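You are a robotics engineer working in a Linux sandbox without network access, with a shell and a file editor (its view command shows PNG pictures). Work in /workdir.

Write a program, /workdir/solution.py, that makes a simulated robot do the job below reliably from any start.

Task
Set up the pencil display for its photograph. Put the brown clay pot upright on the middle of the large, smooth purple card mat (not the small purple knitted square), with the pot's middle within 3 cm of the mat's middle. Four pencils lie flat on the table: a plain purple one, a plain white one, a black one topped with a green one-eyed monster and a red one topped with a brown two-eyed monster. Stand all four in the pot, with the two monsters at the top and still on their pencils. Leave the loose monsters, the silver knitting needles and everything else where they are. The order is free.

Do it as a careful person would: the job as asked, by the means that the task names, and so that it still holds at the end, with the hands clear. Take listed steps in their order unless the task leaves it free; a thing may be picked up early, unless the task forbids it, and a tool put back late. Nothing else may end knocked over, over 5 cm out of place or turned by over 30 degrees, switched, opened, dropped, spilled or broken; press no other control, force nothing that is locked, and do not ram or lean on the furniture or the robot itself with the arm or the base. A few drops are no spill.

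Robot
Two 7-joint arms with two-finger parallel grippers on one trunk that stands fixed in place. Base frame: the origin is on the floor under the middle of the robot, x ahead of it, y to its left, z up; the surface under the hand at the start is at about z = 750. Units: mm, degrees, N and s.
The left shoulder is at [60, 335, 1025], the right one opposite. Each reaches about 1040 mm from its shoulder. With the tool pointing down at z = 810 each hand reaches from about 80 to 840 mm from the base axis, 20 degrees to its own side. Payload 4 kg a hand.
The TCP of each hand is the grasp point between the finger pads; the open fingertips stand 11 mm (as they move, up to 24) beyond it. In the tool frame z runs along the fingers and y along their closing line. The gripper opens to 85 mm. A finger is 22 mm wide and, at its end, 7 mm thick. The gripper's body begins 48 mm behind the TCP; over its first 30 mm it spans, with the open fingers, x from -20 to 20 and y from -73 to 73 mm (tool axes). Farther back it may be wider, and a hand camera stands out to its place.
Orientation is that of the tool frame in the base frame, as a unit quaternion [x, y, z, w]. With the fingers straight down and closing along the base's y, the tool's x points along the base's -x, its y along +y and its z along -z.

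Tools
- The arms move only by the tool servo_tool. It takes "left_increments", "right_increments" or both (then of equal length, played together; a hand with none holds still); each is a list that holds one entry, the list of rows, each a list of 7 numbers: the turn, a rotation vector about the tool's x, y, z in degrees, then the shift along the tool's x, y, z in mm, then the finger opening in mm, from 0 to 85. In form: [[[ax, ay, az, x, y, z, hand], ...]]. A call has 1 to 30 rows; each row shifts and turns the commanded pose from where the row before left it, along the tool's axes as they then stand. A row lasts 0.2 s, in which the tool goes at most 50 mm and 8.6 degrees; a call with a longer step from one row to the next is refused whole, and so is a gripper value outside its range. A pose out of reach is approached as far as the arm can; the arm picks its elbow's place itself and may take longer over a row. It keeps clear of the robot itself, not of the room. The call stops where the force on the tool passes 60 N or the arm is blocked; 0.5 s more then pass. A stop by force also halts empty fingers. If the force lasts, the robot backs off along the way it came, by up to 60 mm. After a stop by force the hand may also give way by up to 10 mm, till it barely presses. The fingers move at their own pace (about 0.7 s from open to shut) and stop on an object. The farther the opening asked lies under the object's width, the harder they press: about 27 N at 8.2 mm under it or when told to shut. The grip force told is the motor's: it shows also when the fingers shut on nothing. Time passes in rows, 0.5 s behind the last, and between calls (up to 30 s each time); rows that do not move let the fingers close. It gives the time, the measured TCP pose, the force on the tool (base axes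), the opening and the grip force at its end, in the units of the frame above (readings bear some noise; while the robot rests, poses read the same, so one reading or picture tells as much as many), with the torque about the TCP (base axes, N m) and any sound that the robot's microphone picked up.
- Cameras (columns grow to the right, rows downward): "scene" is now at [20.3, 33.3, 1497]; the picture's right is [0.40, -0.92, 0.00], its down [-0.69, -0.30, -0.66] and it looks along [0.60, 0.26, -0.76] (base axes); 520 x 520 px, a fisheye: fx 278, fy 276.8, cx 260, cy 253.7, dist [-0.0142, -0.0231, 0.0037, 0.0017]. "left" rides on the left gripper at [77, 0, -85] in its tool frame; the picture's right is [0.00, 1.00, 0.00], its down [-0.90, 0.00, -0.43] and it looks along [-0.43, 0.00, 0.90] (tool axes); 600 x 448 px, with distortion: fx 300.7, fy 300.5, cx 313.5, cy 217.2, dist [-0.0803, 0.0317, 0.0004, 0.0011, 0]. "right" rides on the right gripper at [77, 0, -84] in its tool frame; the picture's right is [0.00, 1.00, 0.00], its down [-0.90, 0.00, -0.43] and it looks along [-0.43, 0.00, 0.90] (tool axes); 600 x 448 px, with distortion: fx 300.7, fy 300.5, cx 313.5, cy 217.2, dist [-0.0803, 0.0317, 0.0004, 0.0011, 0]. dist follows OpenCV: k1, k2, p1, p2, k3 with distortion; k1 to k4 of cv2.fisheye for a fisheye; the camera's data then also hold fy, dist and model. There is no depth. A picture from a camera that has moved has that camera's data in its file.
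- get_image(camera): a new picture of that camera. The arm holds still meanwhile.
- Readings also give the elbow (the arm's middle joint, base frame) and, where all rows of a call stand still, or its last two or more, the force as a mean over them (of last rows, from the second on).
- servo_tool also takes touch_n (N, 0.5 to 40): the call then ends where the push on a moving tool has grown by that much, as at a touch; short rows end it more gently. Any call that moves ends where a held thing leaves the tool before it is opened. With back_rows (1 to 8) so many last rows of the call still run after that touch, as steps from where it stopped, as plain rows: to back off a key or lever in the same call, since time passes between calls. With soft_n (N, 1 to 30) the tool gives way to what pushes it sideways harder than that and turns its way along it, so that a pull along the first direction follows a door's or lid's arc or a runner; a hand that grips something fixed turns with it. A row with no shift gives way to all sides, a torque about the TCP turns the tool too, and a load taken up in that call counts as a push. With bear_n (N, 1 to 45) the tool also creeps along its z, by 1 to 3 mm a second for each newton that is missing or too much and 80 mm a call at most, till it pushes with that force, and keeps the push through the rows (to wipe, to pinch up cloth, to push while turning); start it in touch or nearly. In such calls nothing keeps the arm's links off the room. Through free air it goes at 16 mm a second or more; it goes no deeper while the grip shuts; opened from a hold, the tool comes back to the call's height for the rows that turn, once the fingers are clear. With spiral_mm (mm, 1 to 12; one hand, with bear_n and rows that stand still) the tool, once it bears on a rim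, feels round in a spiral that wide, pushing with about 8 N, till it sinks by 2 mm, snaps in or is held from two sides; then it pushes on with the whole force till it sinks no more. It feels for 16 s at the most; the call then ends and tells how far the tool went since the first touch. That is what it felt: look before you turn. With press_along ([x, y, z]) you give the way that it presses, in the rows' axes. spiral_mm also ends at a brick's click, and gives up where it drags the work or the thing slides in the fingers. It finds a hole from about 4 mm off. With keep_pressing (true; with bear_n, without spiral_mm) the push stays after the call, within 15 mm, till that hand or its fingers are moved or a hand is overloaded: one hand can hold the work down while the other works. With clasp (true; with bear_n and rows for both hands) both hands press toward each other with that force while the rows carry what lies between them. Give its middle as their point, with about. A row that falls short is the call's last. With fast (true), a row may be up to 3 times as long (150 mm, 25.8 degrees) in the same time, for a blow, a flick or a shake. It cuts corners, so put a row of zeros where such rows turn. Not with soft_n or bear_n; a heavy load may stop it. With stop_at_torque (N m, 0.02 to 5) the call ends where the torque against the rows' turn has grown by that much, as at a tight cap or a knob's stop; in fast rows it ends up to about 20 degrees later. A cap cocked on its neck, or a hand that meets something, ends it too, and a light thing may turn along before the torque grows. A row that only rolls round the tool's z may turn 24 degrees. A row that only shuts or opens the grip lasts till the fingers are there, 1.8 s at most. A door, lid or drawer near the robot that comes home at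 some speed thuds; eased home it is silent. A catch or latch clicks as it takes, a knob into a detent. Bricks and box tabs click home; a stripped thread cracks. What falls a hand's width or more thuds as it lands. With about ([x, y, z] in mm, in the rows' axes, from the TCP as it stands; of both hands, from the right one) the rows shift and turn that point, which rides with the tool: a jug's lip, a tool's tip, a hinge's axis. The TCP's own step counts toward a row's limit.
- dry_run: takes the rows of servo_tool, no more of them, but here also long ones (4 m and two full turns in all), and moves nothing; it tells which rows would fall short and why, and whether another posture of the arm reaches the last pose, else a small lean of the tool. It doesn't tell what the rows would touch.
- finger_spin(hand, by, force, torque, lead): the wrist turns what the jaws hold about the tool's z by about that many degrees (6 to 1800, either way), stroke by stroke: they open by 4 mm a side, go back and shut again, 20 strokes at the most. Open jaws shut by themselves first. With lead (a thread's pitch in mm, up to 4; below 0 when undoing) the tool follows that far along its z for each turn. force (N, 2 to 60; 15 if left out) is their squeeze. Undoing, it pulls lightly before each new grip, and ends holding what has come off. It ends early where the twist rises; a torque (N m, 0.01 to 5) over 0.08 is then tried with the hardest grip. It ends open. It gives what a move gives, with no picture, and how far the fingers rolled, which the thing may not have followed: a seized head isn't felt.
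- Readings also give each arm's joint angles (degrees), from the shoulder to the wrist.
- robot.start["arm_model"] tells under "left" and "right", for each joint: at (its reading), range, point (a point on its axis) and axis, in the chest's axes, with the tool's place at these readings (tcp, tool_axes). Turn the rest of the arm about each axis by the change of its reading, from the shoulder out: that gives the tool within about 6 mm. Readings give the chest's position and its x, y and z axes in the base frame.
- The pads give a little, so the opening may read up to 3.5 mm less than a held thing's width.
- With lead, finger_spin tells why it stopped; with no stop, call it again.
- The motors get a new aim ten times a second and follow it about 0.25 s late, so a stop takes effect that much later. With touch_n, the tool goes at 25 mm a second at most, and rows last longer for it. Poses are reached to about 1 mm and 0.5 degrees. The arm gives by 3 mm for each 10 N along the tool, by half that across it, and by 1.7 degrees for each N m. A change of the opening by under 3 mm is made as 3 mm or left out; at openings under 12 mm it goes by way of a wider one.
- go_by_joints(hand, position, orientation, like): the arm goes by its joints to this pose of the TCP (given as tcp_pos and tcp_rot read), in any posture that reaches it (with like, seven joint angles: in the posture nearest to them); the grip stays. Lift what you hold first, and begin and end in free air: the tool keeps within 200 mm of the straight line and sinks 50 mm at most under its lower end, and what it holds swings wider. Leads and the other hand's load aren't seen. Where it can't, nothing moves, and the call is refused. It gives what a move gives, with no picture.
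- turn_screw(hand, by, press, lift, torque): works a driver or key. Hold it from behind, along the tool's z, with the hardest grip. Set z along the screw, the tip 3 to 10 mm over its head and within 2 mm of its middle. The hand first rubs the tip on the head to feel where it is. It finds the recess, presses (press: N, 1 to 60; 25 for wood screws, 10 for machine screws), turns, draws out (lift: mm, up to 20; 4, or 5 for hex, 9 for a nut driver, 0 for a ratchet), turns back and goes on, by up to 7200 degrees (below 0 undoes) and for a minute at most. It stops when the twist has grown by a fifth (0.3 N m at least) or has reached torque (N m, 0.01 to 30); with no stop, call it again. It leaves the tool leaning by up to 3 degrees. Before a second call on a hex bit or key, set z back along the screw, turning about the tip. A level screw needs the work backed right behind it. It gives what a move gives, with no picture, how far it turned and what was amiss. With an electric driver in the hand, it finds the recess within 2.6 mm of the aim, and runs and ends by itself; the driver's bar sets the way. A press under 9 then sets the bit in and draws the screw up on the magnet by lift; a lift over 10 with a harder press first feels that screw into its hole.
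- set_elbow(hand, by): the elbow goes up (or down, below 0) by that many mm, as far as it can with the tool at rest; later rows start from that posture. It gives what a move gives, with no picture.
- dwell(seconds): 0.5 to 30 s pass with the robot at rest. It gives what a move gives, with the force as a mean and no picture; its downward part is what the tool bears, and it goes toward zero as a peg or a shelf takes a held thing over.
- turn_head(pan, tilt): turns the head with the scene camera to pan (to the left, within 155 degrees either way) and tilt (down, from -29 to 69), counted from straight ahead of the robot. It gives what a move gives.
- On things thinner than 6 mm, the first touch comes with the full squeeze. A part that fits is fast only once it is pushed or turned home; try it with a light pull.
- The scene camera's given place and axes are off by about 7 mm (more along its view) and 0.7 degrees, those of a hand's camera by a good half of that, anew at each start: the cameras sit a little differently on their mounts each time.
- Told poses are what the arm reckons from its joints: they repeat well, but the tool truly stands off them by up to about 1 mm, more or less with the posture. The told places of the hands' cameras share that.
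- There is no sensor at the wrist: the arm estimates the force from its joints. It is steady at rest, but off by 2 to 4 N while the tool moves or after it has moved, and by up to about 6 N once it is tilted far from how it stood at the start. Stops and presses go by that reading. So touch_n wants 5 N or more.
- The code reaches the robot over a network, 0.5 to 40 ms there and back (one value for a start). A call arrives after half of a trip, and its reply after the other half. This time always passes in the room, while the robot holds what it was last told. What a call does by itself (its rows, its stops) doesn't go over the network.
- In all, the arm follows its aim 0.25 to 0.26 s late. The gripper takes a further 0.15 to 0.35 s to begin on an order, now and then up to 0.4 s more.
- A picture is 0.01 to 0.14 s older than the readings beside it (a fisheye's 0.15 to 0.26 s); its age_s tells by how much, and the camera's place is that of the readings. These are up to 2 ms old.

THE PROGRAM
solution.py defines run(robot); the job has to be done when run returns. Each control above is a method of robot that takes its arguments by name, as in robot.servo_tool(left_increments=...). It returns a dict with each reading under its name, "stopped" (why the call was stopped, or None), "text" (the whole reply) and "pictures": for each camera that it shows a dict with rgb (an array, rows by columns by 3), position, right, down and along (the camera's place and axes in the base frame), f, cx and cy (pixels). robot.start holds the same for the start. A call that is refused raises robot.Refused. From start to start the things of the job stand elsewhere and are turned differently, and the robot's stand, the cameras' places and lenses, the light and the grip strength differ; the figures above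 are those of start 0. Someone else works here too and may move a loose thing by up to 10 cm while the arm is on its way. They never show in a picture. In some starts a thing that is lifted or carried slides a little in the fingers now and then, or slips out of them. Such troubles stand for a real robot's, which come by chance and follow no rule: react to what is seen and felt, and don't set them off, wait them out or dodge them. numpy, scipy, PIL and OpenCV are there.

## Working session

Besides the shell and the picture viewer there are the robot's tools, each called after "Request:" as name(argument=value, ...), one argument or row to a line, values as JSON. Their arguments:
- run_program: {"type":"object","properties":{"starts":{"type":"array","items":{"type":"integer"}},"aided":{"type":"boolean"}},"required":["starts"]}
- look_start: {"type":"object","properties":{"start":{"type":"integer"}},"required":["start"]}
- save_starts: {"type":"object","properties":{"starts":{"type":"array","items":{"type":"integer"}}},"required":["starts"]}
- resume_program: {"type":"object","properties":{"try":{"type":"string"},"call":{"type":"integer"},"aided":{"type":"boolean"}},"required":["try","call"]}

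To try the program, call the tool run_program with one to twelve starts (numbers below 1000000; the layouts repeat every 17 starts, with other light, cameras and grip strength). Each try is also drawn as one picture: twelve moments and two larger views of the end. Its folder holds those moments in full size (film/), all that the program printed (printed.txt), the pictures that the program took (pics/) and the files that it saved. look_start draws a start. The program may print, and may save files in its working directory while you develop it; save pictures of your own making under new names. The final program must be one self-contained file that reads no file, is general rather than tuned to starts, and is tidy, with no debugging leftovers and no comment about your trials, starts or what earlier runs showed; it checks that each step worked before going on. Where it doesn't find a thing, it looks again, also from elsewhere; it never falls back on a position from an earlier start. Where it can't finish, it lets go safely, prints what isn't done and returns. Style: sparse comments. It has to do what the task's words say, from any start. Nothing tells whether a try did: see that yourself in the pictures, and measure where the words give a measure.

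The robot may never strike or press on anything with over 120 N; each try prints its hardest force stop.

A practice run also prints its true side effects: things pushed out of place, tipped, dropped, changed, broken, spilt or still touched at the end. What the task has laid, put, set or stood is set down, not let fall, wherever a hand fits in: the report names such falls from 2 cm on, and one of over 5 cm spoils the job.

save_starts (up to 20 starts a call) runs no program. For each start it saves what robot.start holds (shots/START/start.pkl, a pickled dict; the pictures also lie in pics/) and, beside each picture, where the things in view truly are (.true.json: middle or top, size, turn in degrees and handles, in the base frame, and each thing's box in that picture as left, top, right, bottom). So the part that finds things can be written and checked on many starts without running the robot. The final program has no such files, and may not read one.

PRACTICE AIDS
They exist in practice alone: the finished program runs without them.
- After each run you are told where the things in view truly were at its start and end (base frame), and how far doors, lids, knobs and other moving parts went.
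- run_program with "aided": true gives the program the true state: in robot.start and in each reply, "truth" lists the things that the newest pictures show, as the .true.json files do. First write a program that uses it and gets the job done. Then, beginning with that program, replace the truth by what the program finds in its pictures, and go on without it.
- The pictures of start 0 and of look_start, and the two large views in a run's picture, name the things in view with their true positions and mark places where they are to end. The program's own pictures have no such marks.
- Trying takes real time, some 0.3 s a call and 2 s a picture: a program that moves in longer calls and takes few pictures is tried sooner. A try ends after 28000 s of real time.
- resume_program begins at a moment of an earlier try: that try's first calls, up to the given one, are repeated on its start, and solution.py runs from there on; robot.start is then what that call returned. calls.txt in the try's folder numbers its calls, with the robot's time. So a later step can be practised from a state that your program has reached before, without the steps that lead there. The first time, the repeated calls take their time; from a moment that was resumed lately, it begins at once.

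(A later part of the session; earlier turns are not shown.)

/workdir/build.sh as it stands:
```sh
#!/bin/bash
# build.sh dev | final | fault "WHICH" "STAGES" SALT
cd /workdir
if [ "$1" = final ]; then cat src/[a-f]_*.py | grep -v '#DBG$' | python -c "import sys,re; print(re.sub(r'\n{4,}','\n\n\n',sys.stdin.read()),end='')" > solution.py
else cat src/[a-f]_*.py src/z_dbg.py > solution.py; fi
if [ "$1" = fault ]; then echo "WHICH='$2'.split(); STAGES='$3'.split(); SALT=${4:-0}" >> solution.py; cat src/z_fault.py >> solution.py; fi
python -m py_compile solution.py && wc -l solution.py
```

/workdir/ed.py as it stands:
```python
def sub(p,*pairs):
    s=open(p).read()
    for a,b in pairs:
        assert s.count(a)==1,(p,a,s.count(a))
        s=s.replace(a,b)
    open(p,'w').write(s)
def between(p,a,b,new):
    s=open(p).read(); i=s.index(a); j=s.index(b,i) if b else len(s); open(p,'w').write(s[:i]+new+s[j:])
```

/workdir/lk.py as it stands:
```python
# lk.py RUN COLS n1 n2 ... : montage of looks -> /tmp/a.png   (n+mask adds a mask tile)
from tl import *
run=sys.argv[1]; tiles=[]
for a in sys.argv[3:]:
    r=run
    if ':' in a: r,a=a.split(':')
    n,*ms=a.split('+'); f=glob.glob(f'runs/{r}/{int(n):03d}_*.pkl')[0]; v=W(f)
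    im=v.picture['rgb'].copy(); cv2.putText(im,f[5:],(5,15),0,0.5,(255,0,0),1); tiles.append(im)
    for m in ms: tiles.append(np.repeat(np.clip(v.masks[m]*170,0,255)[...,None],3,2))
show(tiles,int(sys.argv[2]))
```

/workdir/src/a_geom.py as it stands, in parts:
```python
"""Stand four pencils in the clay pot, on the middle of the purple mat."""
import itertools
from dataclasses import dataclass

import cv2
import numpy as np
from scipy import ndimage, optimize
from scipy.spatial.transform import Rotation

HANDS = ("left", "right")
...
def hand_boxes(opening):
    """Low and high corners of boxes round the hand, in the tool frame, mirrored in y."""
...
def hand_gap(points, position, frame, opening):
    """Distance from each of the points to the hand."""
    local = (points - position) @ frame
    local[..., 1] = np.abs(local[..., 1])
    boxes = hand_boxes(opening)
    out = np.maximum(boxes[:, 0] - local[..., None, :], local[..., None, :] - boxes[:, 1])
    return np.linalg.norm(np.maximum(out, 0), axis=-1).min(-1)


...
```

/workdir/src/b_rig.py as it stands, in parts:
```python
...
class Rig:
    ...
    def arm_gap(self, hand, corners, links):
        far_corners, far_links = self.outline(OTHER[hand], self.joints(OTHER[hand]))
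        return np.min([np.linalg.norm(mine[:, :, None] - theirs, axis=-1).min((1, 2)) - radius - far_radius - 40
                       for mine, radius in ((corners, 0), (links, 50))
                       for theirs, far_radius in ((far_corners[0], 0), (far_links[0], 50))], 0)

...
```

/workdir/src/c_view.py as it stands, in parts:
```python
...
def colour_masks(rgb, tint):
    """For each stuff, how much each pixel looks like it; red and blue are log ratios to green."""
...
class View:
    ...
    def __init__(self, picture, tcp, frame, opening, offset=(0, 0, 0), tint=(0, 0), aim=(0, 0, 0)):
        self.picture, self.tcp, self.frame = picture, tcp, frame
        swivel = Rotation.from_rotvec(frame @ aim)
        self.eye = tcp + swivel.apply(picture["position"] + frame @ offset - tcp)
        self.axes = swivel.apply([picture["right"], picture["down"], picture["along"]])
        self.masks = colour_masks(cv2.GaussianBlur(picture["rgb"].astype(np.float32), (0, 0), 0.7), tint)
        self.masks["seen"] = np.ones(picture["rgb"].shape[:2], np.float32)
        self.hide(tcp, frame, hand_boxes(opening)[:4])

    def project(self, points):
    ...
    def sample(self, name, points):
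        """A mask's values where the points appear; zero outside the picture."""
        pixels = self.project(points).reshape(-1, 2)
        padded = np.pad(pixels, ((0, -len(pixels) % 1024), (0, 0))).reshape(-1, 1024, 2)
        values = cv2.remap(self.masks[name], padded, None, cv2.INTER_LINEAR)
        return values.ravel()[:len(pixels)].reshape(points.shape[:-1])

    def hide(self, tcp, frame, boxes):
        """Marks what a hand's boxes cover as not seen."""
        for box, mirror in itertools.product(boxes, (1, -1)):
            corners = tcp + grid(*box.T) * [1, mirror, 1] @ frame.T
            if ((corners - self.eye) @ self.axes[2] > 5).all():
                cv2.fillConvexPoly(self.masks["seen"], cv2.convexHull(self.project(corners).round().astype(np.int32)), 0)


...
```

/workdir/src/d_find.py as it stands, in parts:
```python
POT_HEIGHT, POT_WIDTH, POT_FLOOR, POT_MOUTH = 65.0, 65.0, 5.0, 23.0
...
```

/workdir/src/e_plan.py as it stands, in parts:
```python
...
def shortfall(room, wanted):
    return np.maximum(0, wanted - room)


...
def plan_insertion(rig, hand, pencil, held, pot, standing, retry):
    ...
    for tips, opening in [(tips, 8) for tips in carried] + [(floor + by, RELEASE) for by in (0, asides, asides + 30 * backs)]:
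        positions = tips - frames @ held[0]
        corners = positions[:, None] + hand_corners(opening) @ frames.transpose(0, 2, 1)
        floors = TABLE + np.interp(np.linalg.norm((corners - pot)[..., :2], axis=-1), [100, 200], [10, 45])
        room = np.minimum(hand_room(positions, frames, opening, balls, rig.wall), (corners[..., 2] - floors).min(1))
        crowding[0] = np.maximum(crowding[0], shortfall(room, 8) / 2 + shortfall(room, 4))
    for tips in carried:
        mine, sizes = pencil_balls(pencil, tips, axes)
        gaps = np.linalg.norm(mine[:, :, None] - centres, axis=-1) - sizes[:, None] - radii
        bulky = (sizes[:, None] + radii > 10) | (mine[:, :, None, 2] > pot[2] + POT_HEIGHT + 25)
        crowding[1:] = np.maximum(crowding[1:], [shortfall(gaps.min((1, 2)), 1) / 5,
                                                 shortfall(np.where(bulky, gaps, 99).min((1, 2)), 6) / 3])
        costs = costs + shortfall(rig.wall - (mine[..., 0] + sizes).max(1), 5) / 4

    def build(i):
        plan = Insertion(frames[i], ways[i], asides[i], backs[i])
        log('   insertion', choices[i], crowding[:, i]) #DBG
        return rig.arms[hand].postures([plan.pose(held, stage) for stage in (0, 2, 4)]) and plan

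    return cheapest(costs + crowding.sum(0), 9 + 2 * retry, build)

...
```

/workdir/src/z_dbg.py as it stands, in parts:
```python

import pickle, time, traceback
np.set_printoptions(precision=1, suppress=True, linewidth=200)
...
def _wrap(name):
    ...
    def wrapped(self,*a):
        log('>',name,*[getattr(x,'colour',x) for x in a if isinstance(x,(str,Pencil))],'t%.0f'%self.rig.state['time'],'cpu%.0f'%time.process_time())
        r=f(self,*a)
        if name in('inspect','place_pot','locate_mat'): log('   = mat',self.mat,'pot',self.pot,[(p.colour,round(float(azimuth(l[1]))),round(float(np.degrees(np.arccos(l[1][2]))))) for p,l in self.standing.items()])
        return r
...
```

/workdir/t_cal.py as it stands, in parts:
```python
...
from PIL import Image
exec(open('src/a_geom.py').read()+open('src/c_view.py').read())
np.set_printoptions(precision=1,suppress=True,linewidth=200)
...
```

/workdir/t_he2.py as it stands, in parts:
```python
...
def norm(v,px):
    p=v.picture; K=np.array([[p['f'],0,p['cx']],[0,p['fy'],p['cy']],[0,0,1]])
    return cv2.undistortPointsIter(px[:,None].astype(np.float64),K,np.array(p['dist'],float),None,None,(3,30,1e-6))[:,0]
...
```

```bash
cd /workdir && python - <<'E'
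from ed import *
sub('src/a_geom.py',('''import itertools
from dataclasses import dataclass
''','''import itertools
from dataclasses import dataclass
from functools import lru_cache
'''),('''from scipy import ndimage, optimize
''','''from scipy import ndimage
from scipy.spatial.distance import cdist
'''),('''    boxes = hand_boxes(opening)
    out = np.maximum(boxes[:, 0] - local[..., None, :], local[..., None, :] - boxes[:, 1])
    return np.linalg.norm(np.maximum(out, 0), axis=-1).min(-1)
''','''    return np.min([np.linalg.norm(local - np.clip(local, *box), axis=-1) for box in hand_boxes(opening)], 0)
'''))
sub('src/b_rig.py',('''        return np.min([np.linalg.norm(mine[:, :, None] - theirs, axis=-1).min((1, 2)) - radius - far_radius - 40
''','''        return np.min([cdist(mine.reshape(-1, 3), theirs).reshape(len(mine), -1).min(1) - radius - far_radius - 40
'''))
sub('src/c_view.py',('''        self.masks = colour_masks(cv2.GaussianBlur(picture["rgb"].astype(np.float32), (0, 0), 0.7), tint)
        self.masks["seen"] = np.ones(picture["rgb"].shape[:2], np.float32)
        self.hide(tcp, frame, hand_boxes(opening)[:4])
''','''        self.seen = np.ones(picture["rgb"].shape[:2], np.float32)
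        self.hide(tcp, frame, hand_boxes(opening)[:4])

    @lru_cache(maxsize=4)
    def masks(self):
        rgb = cv2.GaussianBlur(self.picture["rgb"].astype(np.float32), (0, 0), 0.7)
        return {"seen": self.seen, **colour_masks(rgb, self.tint)}
'''),("self.picture, self.tcp, self.frame = picture, tcp, frame","self.picture, self.tcp, self.frame, self.tint = picture, tcp, frame, tint"),
("cv2.remap(self.masks[name],","cv2.remap(self.masks()[name],"),('cv2.fillConvexPoly(self.masks["seen"],','cv2.fillConvexPoly(self.seen,'))
sub('src/e_plan.py',('''        gaps = np.linalg.norm(mine[:, :, None] - centres, axis=-1) - sizes[:, None] - radii
        bulky = (sizes[:, None] + radii > 10) | (mine[:, :, None, 2] > pot[2] + POT_HEIGHT + 25)
        crowding[1:] = np.maximum(crowding[1:], [shortfall(gaps.min((1, 2)), 1) / 5,
                                                 shortfall(np.where(bulky, gaps, 99).min((1, 2)), 6) / 3])
''','''        for spots, size in zip(mine.swapaxes(0, 1), sizes):
            gaps = cdist(spots, centres) - size - radii
            bulky = (size + radii > 10) | (spots[:, 2:] > pot[2] + POT_HEIGHT + 25)
            crowding[1] = np.maximum(crowding[1], shortfall(gaps.min(1), 1) / 5)
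            crowding[2] = np.maximum(crowding[2], shortfall(np.where(bulky, gaps, 99).min(1), 6) / 3)
'''))
sub('src/z_dbg.py',("'cpu%.0f'%time.process_time())","'cpu%.0f'%time.process_time(),'rss%d'%(resource.getrusage(0).ru_maxrss/1024))"),("import pickle, time, traceback","import pickle, time, traceback, resource"))
E
grep -n "optimize" src/[a-f]*.py; grep -n "\.masks\[" *.py | grep -v solution | cut -c1-120; sed -i 's/\.masks\[/.masks()[/g' lk.py
sed -n 170,200p runs/018_start45/log.txt | cut -c1-220; sed -n 54,70p runs/018_start44/log.txt | cut -c1-220
```

```text
lk.py:9:    for m in ms: tiles.append(np.repeat(np.clip(v.masks[m]*170,0,255)[...,None],3,2))
t1.py:5:    T+=[cv2.resize(x[sl][::-1,::-1],None,fx=2.1,fy=2.1,interpolation=cv2.INTER_CUBIC) for x in(v.picture['rgb'],
t_p2.py:9:        for im in(v.picture['rgb'],np.repeat(np.clip((v.masks['pot']+.6)*255,0,255)[...,None],3,2).astype(np.u
  look 45 descend right t279  pot(837,50,784)/0 white(864,51,828)/27 purple(858,61,821)/31 black(842,30,815)/30 red(309,25,759)/84
   descend 55 (1.03, 0.98, 1.0) [-0.  -0.5  0. ]
  look 46 descend right t281  pot(837,50,784)/0 white(864,51,828)/27 purple(858,61,821)/31 black(842,30,815)/30 red(309,25,759)/84
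   descend 16 (0.98, 0.93, 1.0) [0. 0. 0.]
   stopped: stopped in row 5 (right hand): the force on the tool changed by as much as was asked; the 
   touch [ 0.2 -0.5 -0.8]
  look 47 descend right t284  pot(837,50,784)/0 white(864,51,828)/27 purple(858,61,821)/31 black(842,30,815)/30 red(309,25,759)/84
   descend 0 (0.84, 0.87, 0.87) [0.  0.5 0. ]
   held (array([-103.1,   -0. ,   22.9]), array([ 1. ,  0. , -0.1])) 8.0
   stopped: stopped in row 7 (right hand): the held thing left the tool; the commanded pose is now the
TROUBLE the red pencil is not in the fingers
> move_pencil red t290 cpu14
   t298 right travel [ 342.  -40. 1041.] 1 [ 26.  11. -33.  98.  18.  67. -64.] dq1 far244
  look 48 overview right t298  pot(837,50,784)/0 white(864,51,828)/27 purple(858,61,821)/31 black(842,30,815)/30 red(330,22,762)/82
   plan cost 0.2 best 0.2
   t310 right travel [315.  22. 899.] 1 [ 26.  33. -42. 100.  26.  57. 104.] dq1 far215
  look 49 reach_pencil right t310  pot(837,50,784)/0 white(864,51,828)/27 purple(858,61,821)/31 black(842,30,815)/30 red(330,22,762)/82
   plan cost 0.2 best 0.2
  look 50 descend right t313  pot(837,50,784)/0 white(864,51,828)/27 purple(858,61,821)/31 black(842,30,815)/30 red(330,22,762)/82
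   descend 55 (1.02, 0.97, 1.0) [-0.   0.5  0. ]
  look 51 descend right t315  pot(837,50,784)/0 white(864,51,828)/27 purple(858,61,821)/31 black(842,30,815)/30 red(330,22,762)/82
   descend 16 (0.93, 0.88, 1.0) [ 0.  -0.5  0. ]
   stopped: stopped in row 5 (right hand): the force on the tool changed by as much as was asked; the 
   touch [ 0.4 -0.4 -0.6]
  look 52 descend right t318  pot(837,50,784)/0 white(864,51,828)/27 purple(858,61,821)/31 black(842,30,815)/30 red(330,22,762)/82
   descend 0 (0.87, 0.82, 1.0) [0. 0. 0.]
   held (array([-91.3,   0. ,  22.5]), array([ 1. , -0. , -0.1])) 7.6
> stand right red t322 cpu15
   insertion [ 0  5 20 24] [0.  1.2 0. ]
   plan cost 2.7 best 2.7
   t331 right travel [721.  54. 948.] 3 [ 17.  57. -39.  97. -36. -62.  68.] dq1 far46
> stand right white t93 cpu4
   insertion [ 0  5 20 24] [0. 0. 0.]
   plan cost 0.0 best 0.0
TROUBLE the right arm was stopped: stopped (right hand): the held thing left the tool; the commanded pose is now the measured one
> move_pencil white t100 cpu5
   t106 right travel [ 342.  -40. 1041.] 2 [ 27.  11. -31.  98.  17.  67. -63.] dq3 far222
  look 20 overview right t106  pot(837,2,784)/0 white(587,-40,754)/90 purple(520,115,754)/90 black(413,36,761)/82 red(309,-25,759)/84
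   plan cost 2.6 best 2.6
   t112 right travel [ 563. -276.  899.] 1 [ -13.   38.  -32.   86.   22.   62. -112.] dq4 far321
  look 21 reach_pencil right t112  pot(837,2,784)/0 white(587,-40,754)/90 purple(520,115,754)/90 black(413,36,761)/82 red(309,-25,759)/84
TROUBLE the white pencil is no longer where it was
> move_pencil white t112 cpu5
   t115 right travel [ 342.  -40. 1041.] 1 [ 25.  11. -34.  98.  18.  67. -64.] dq0 far230
  look 22 overview right t115  pot(837,2,784)/0 white(587,-40,754)/90 purple(520,115,754)/90 black(413,36,761)/82 red(309,-25,759)/84
   t117 right travel [ 562.  -40. 1041.] 1 [ 17.  34. -30.  66.  25.  75. -47.] dq1 far120
  look 23 overview right t117  pot(837,2,784)/0 white(587,-40,754)/90 purple(520,115,754)/90 black(413,36,761)/82 red(309,-25,759)/84
   plan cost 0.0 best 0.0
```

```bash
cd /workdir && cat lk.py && python lk.py 018_start44 2 20 20+cool 21 21+cool && python - <<'E'
from PIL import Image
im=Image.open('/workdir/runs/018_start45/film.png'); print(im.size)
import os; print(os.listdir('/workdir/runs/018_start45/film'))
E
```

```text
# lk.py RUN COLS n1 n2 ... : montage of looks -> /tmp/a.png   (n+mask adds a mask tile)
from tl import *
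run=sys.argv[1]; tiles=[]
for a in sys.argv[3:]:
    r=run
    if ':' in a: r,a=a.split(':')
    n,*ms=a.split('+'); f=glob.glob(f'runs/{r}/{int(n):03d}_*.pkl')[0]; v=W(f)
    im=v.picture['rgb'].copy(); cv2.putText(im,f[5:],(5,15),0,0.5,(255,0,0),1); tiles.append(im)
    for m in ms: tiles.append(np.repeat(np.clip(v.masks()[m]*170,0,255)[...,None],3,2))
show(tiles,int(sys.argv[2]))
(1280, 1000)
['07_180s.png', '10_315s.png', '03_72s.png', '05_119s.png', '00_0s.png', '06_150s.png', '09_250s.png', '04_96s.png', '02_51s.png', '08_211s.png', '11_370s.png', '01_26s.png']
```

View /tmp/a.png

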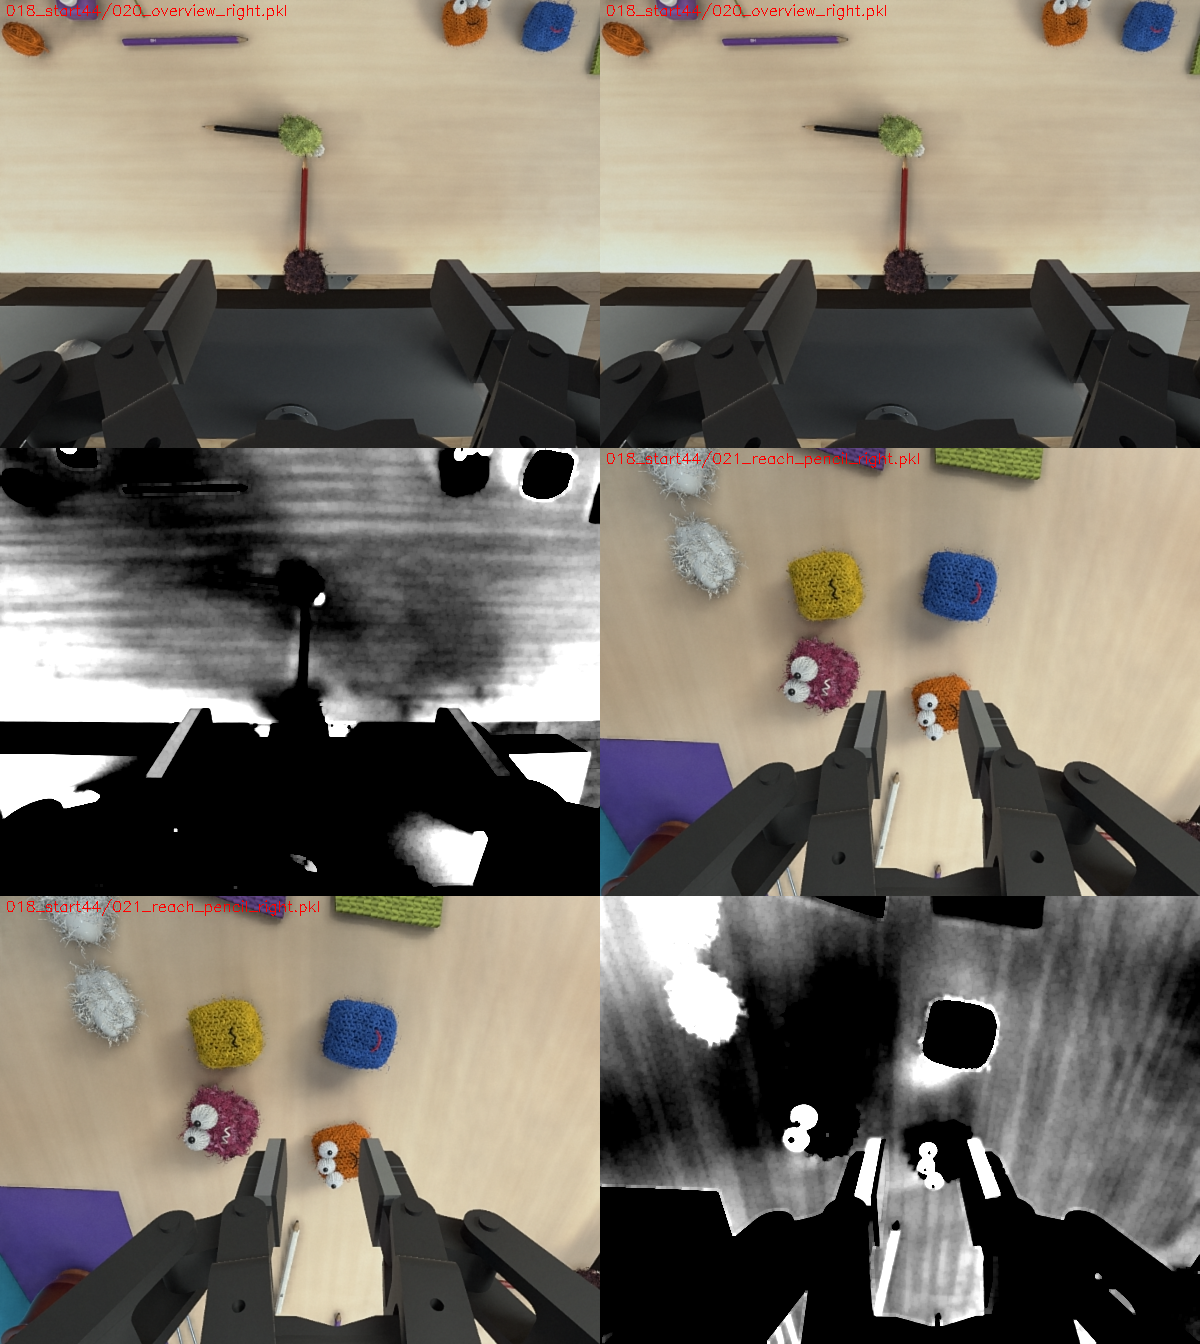

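View /workdir/runs/018_start45/film.png

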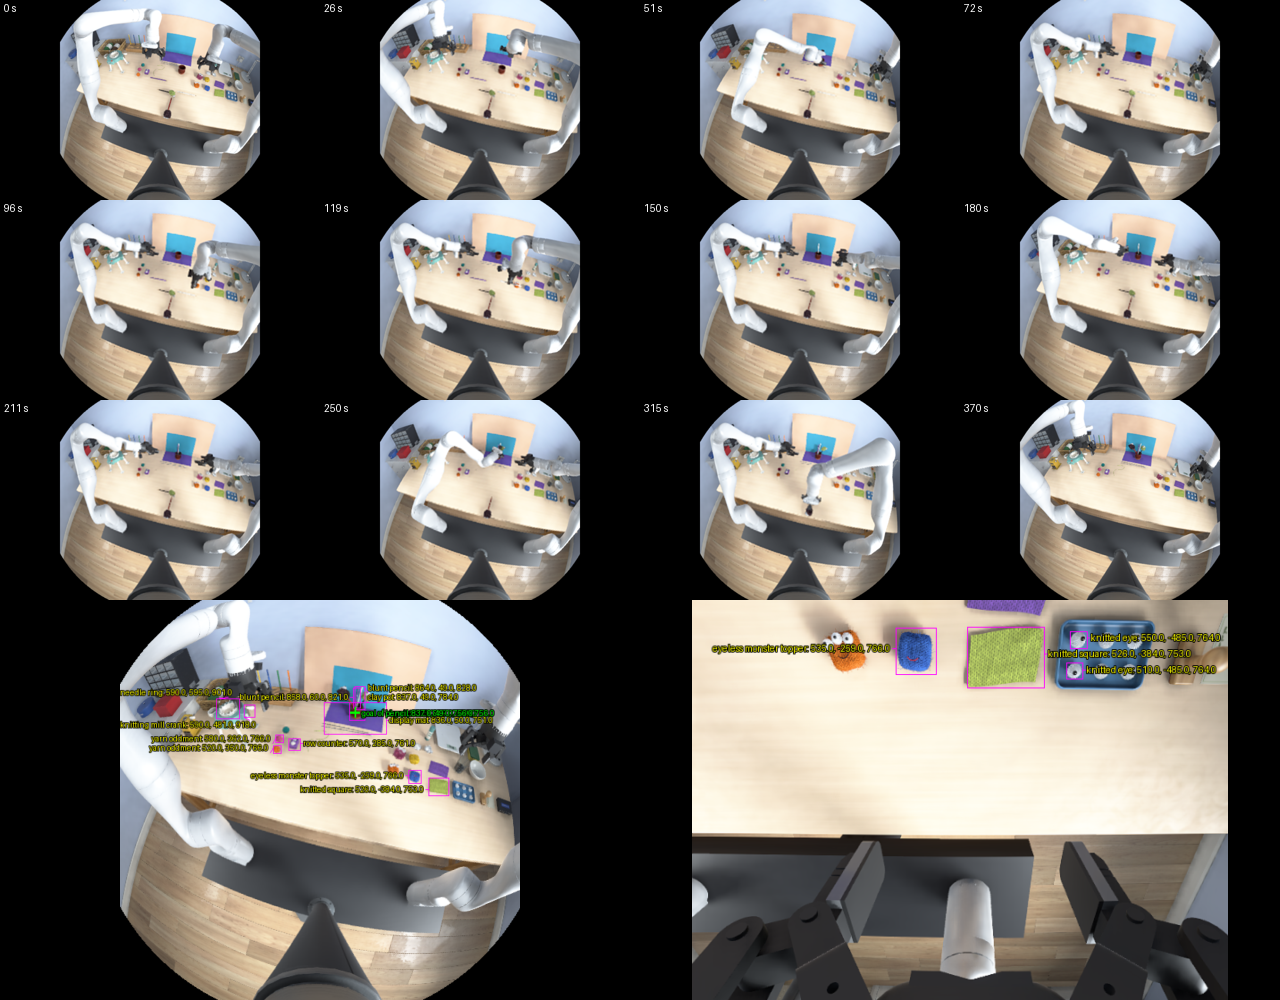

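```bash
cd /workdir && ls runs/018_start45/pics | tail -6; cat runs/018_start45/pics/$(ls runs/018_start45/pics | grep json | tail -1) | cut -c1-600; cat > endv.py <<'E'
# endv.py NNN : crops of the last left and right pictures of each try -> /tmp/a.png
import sys,glob,cv2,numpy as np
from PIL import Image
tiles=[]
for d in sorted([d for a in sys.argv[1:] for d in glob.glob(f'runs/{a}*')],key=lambda d:int(d.split('start')[1])):
    for h in('left','right'):
        f=sorted(glob.glob(f'{d}/pics/*_{h}.*g'))[-1]
        im=np.array(Image.open(f).convert('RGB'))[::-1,::-1]
        im=cv2.resize(im[115:335,190:390],None,fx=1.25,fy=1.25,interpolation=cv2.INTER_CUBIC); cv2.putText(im,d[5:]+' '+h[0],(3,14),0,0.45,(255,0,0),1); tiles.append(im)
while len(tiles)%6: tiles.append(tiles[0]*0)
Image.fromarray(np.vstack([np.hstack(tiles[i:i+6]) for i in range(0,len(tiles),6)])).save('/tmp/a.png')
E
python endv.py 018
```

```text
217_left.json
217_left.png
228_left.json
228_left.png
229_right.json
229_right.png
{"position": [592.5, -219.0, 924.8], "right": [-0.8264, 0.563, 0.0024], "down": [0.0454, 0.0623, 0.9971], "along": [0.5612, 0.824, -0.077], "f": 300.7, "cx": 313.5, "cy": 217.2, "fy": 300.5, "dist": [-0.0803, 0.0317, 0.0004, 0.0011, 0], "model": "radial", "age_s": 0.021}
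```

View /tmp/a.png

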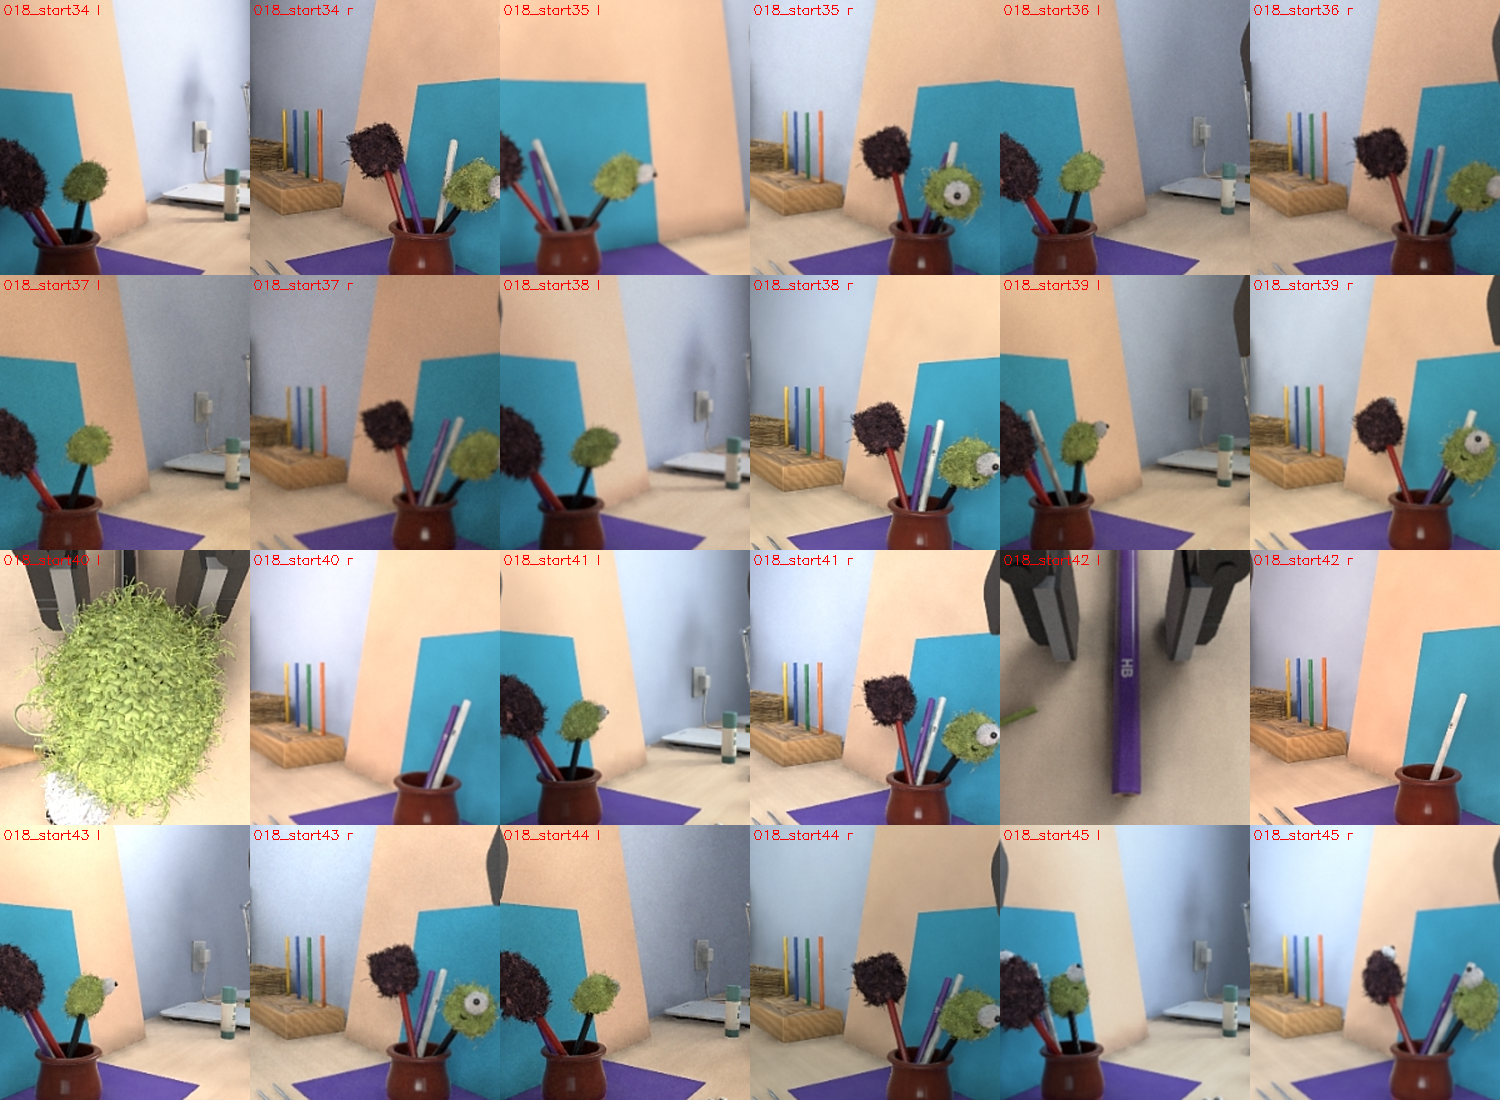

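```bash
cd /workdir && ./build.sh dev && rm -rf runs/00[1-6]_* && sed -i 's/im\[115:335,190:390\]/im[135:345,(130 if h=="left" else 235):][:,:200]/' endv.py
```

```text
1332 solution.py
```

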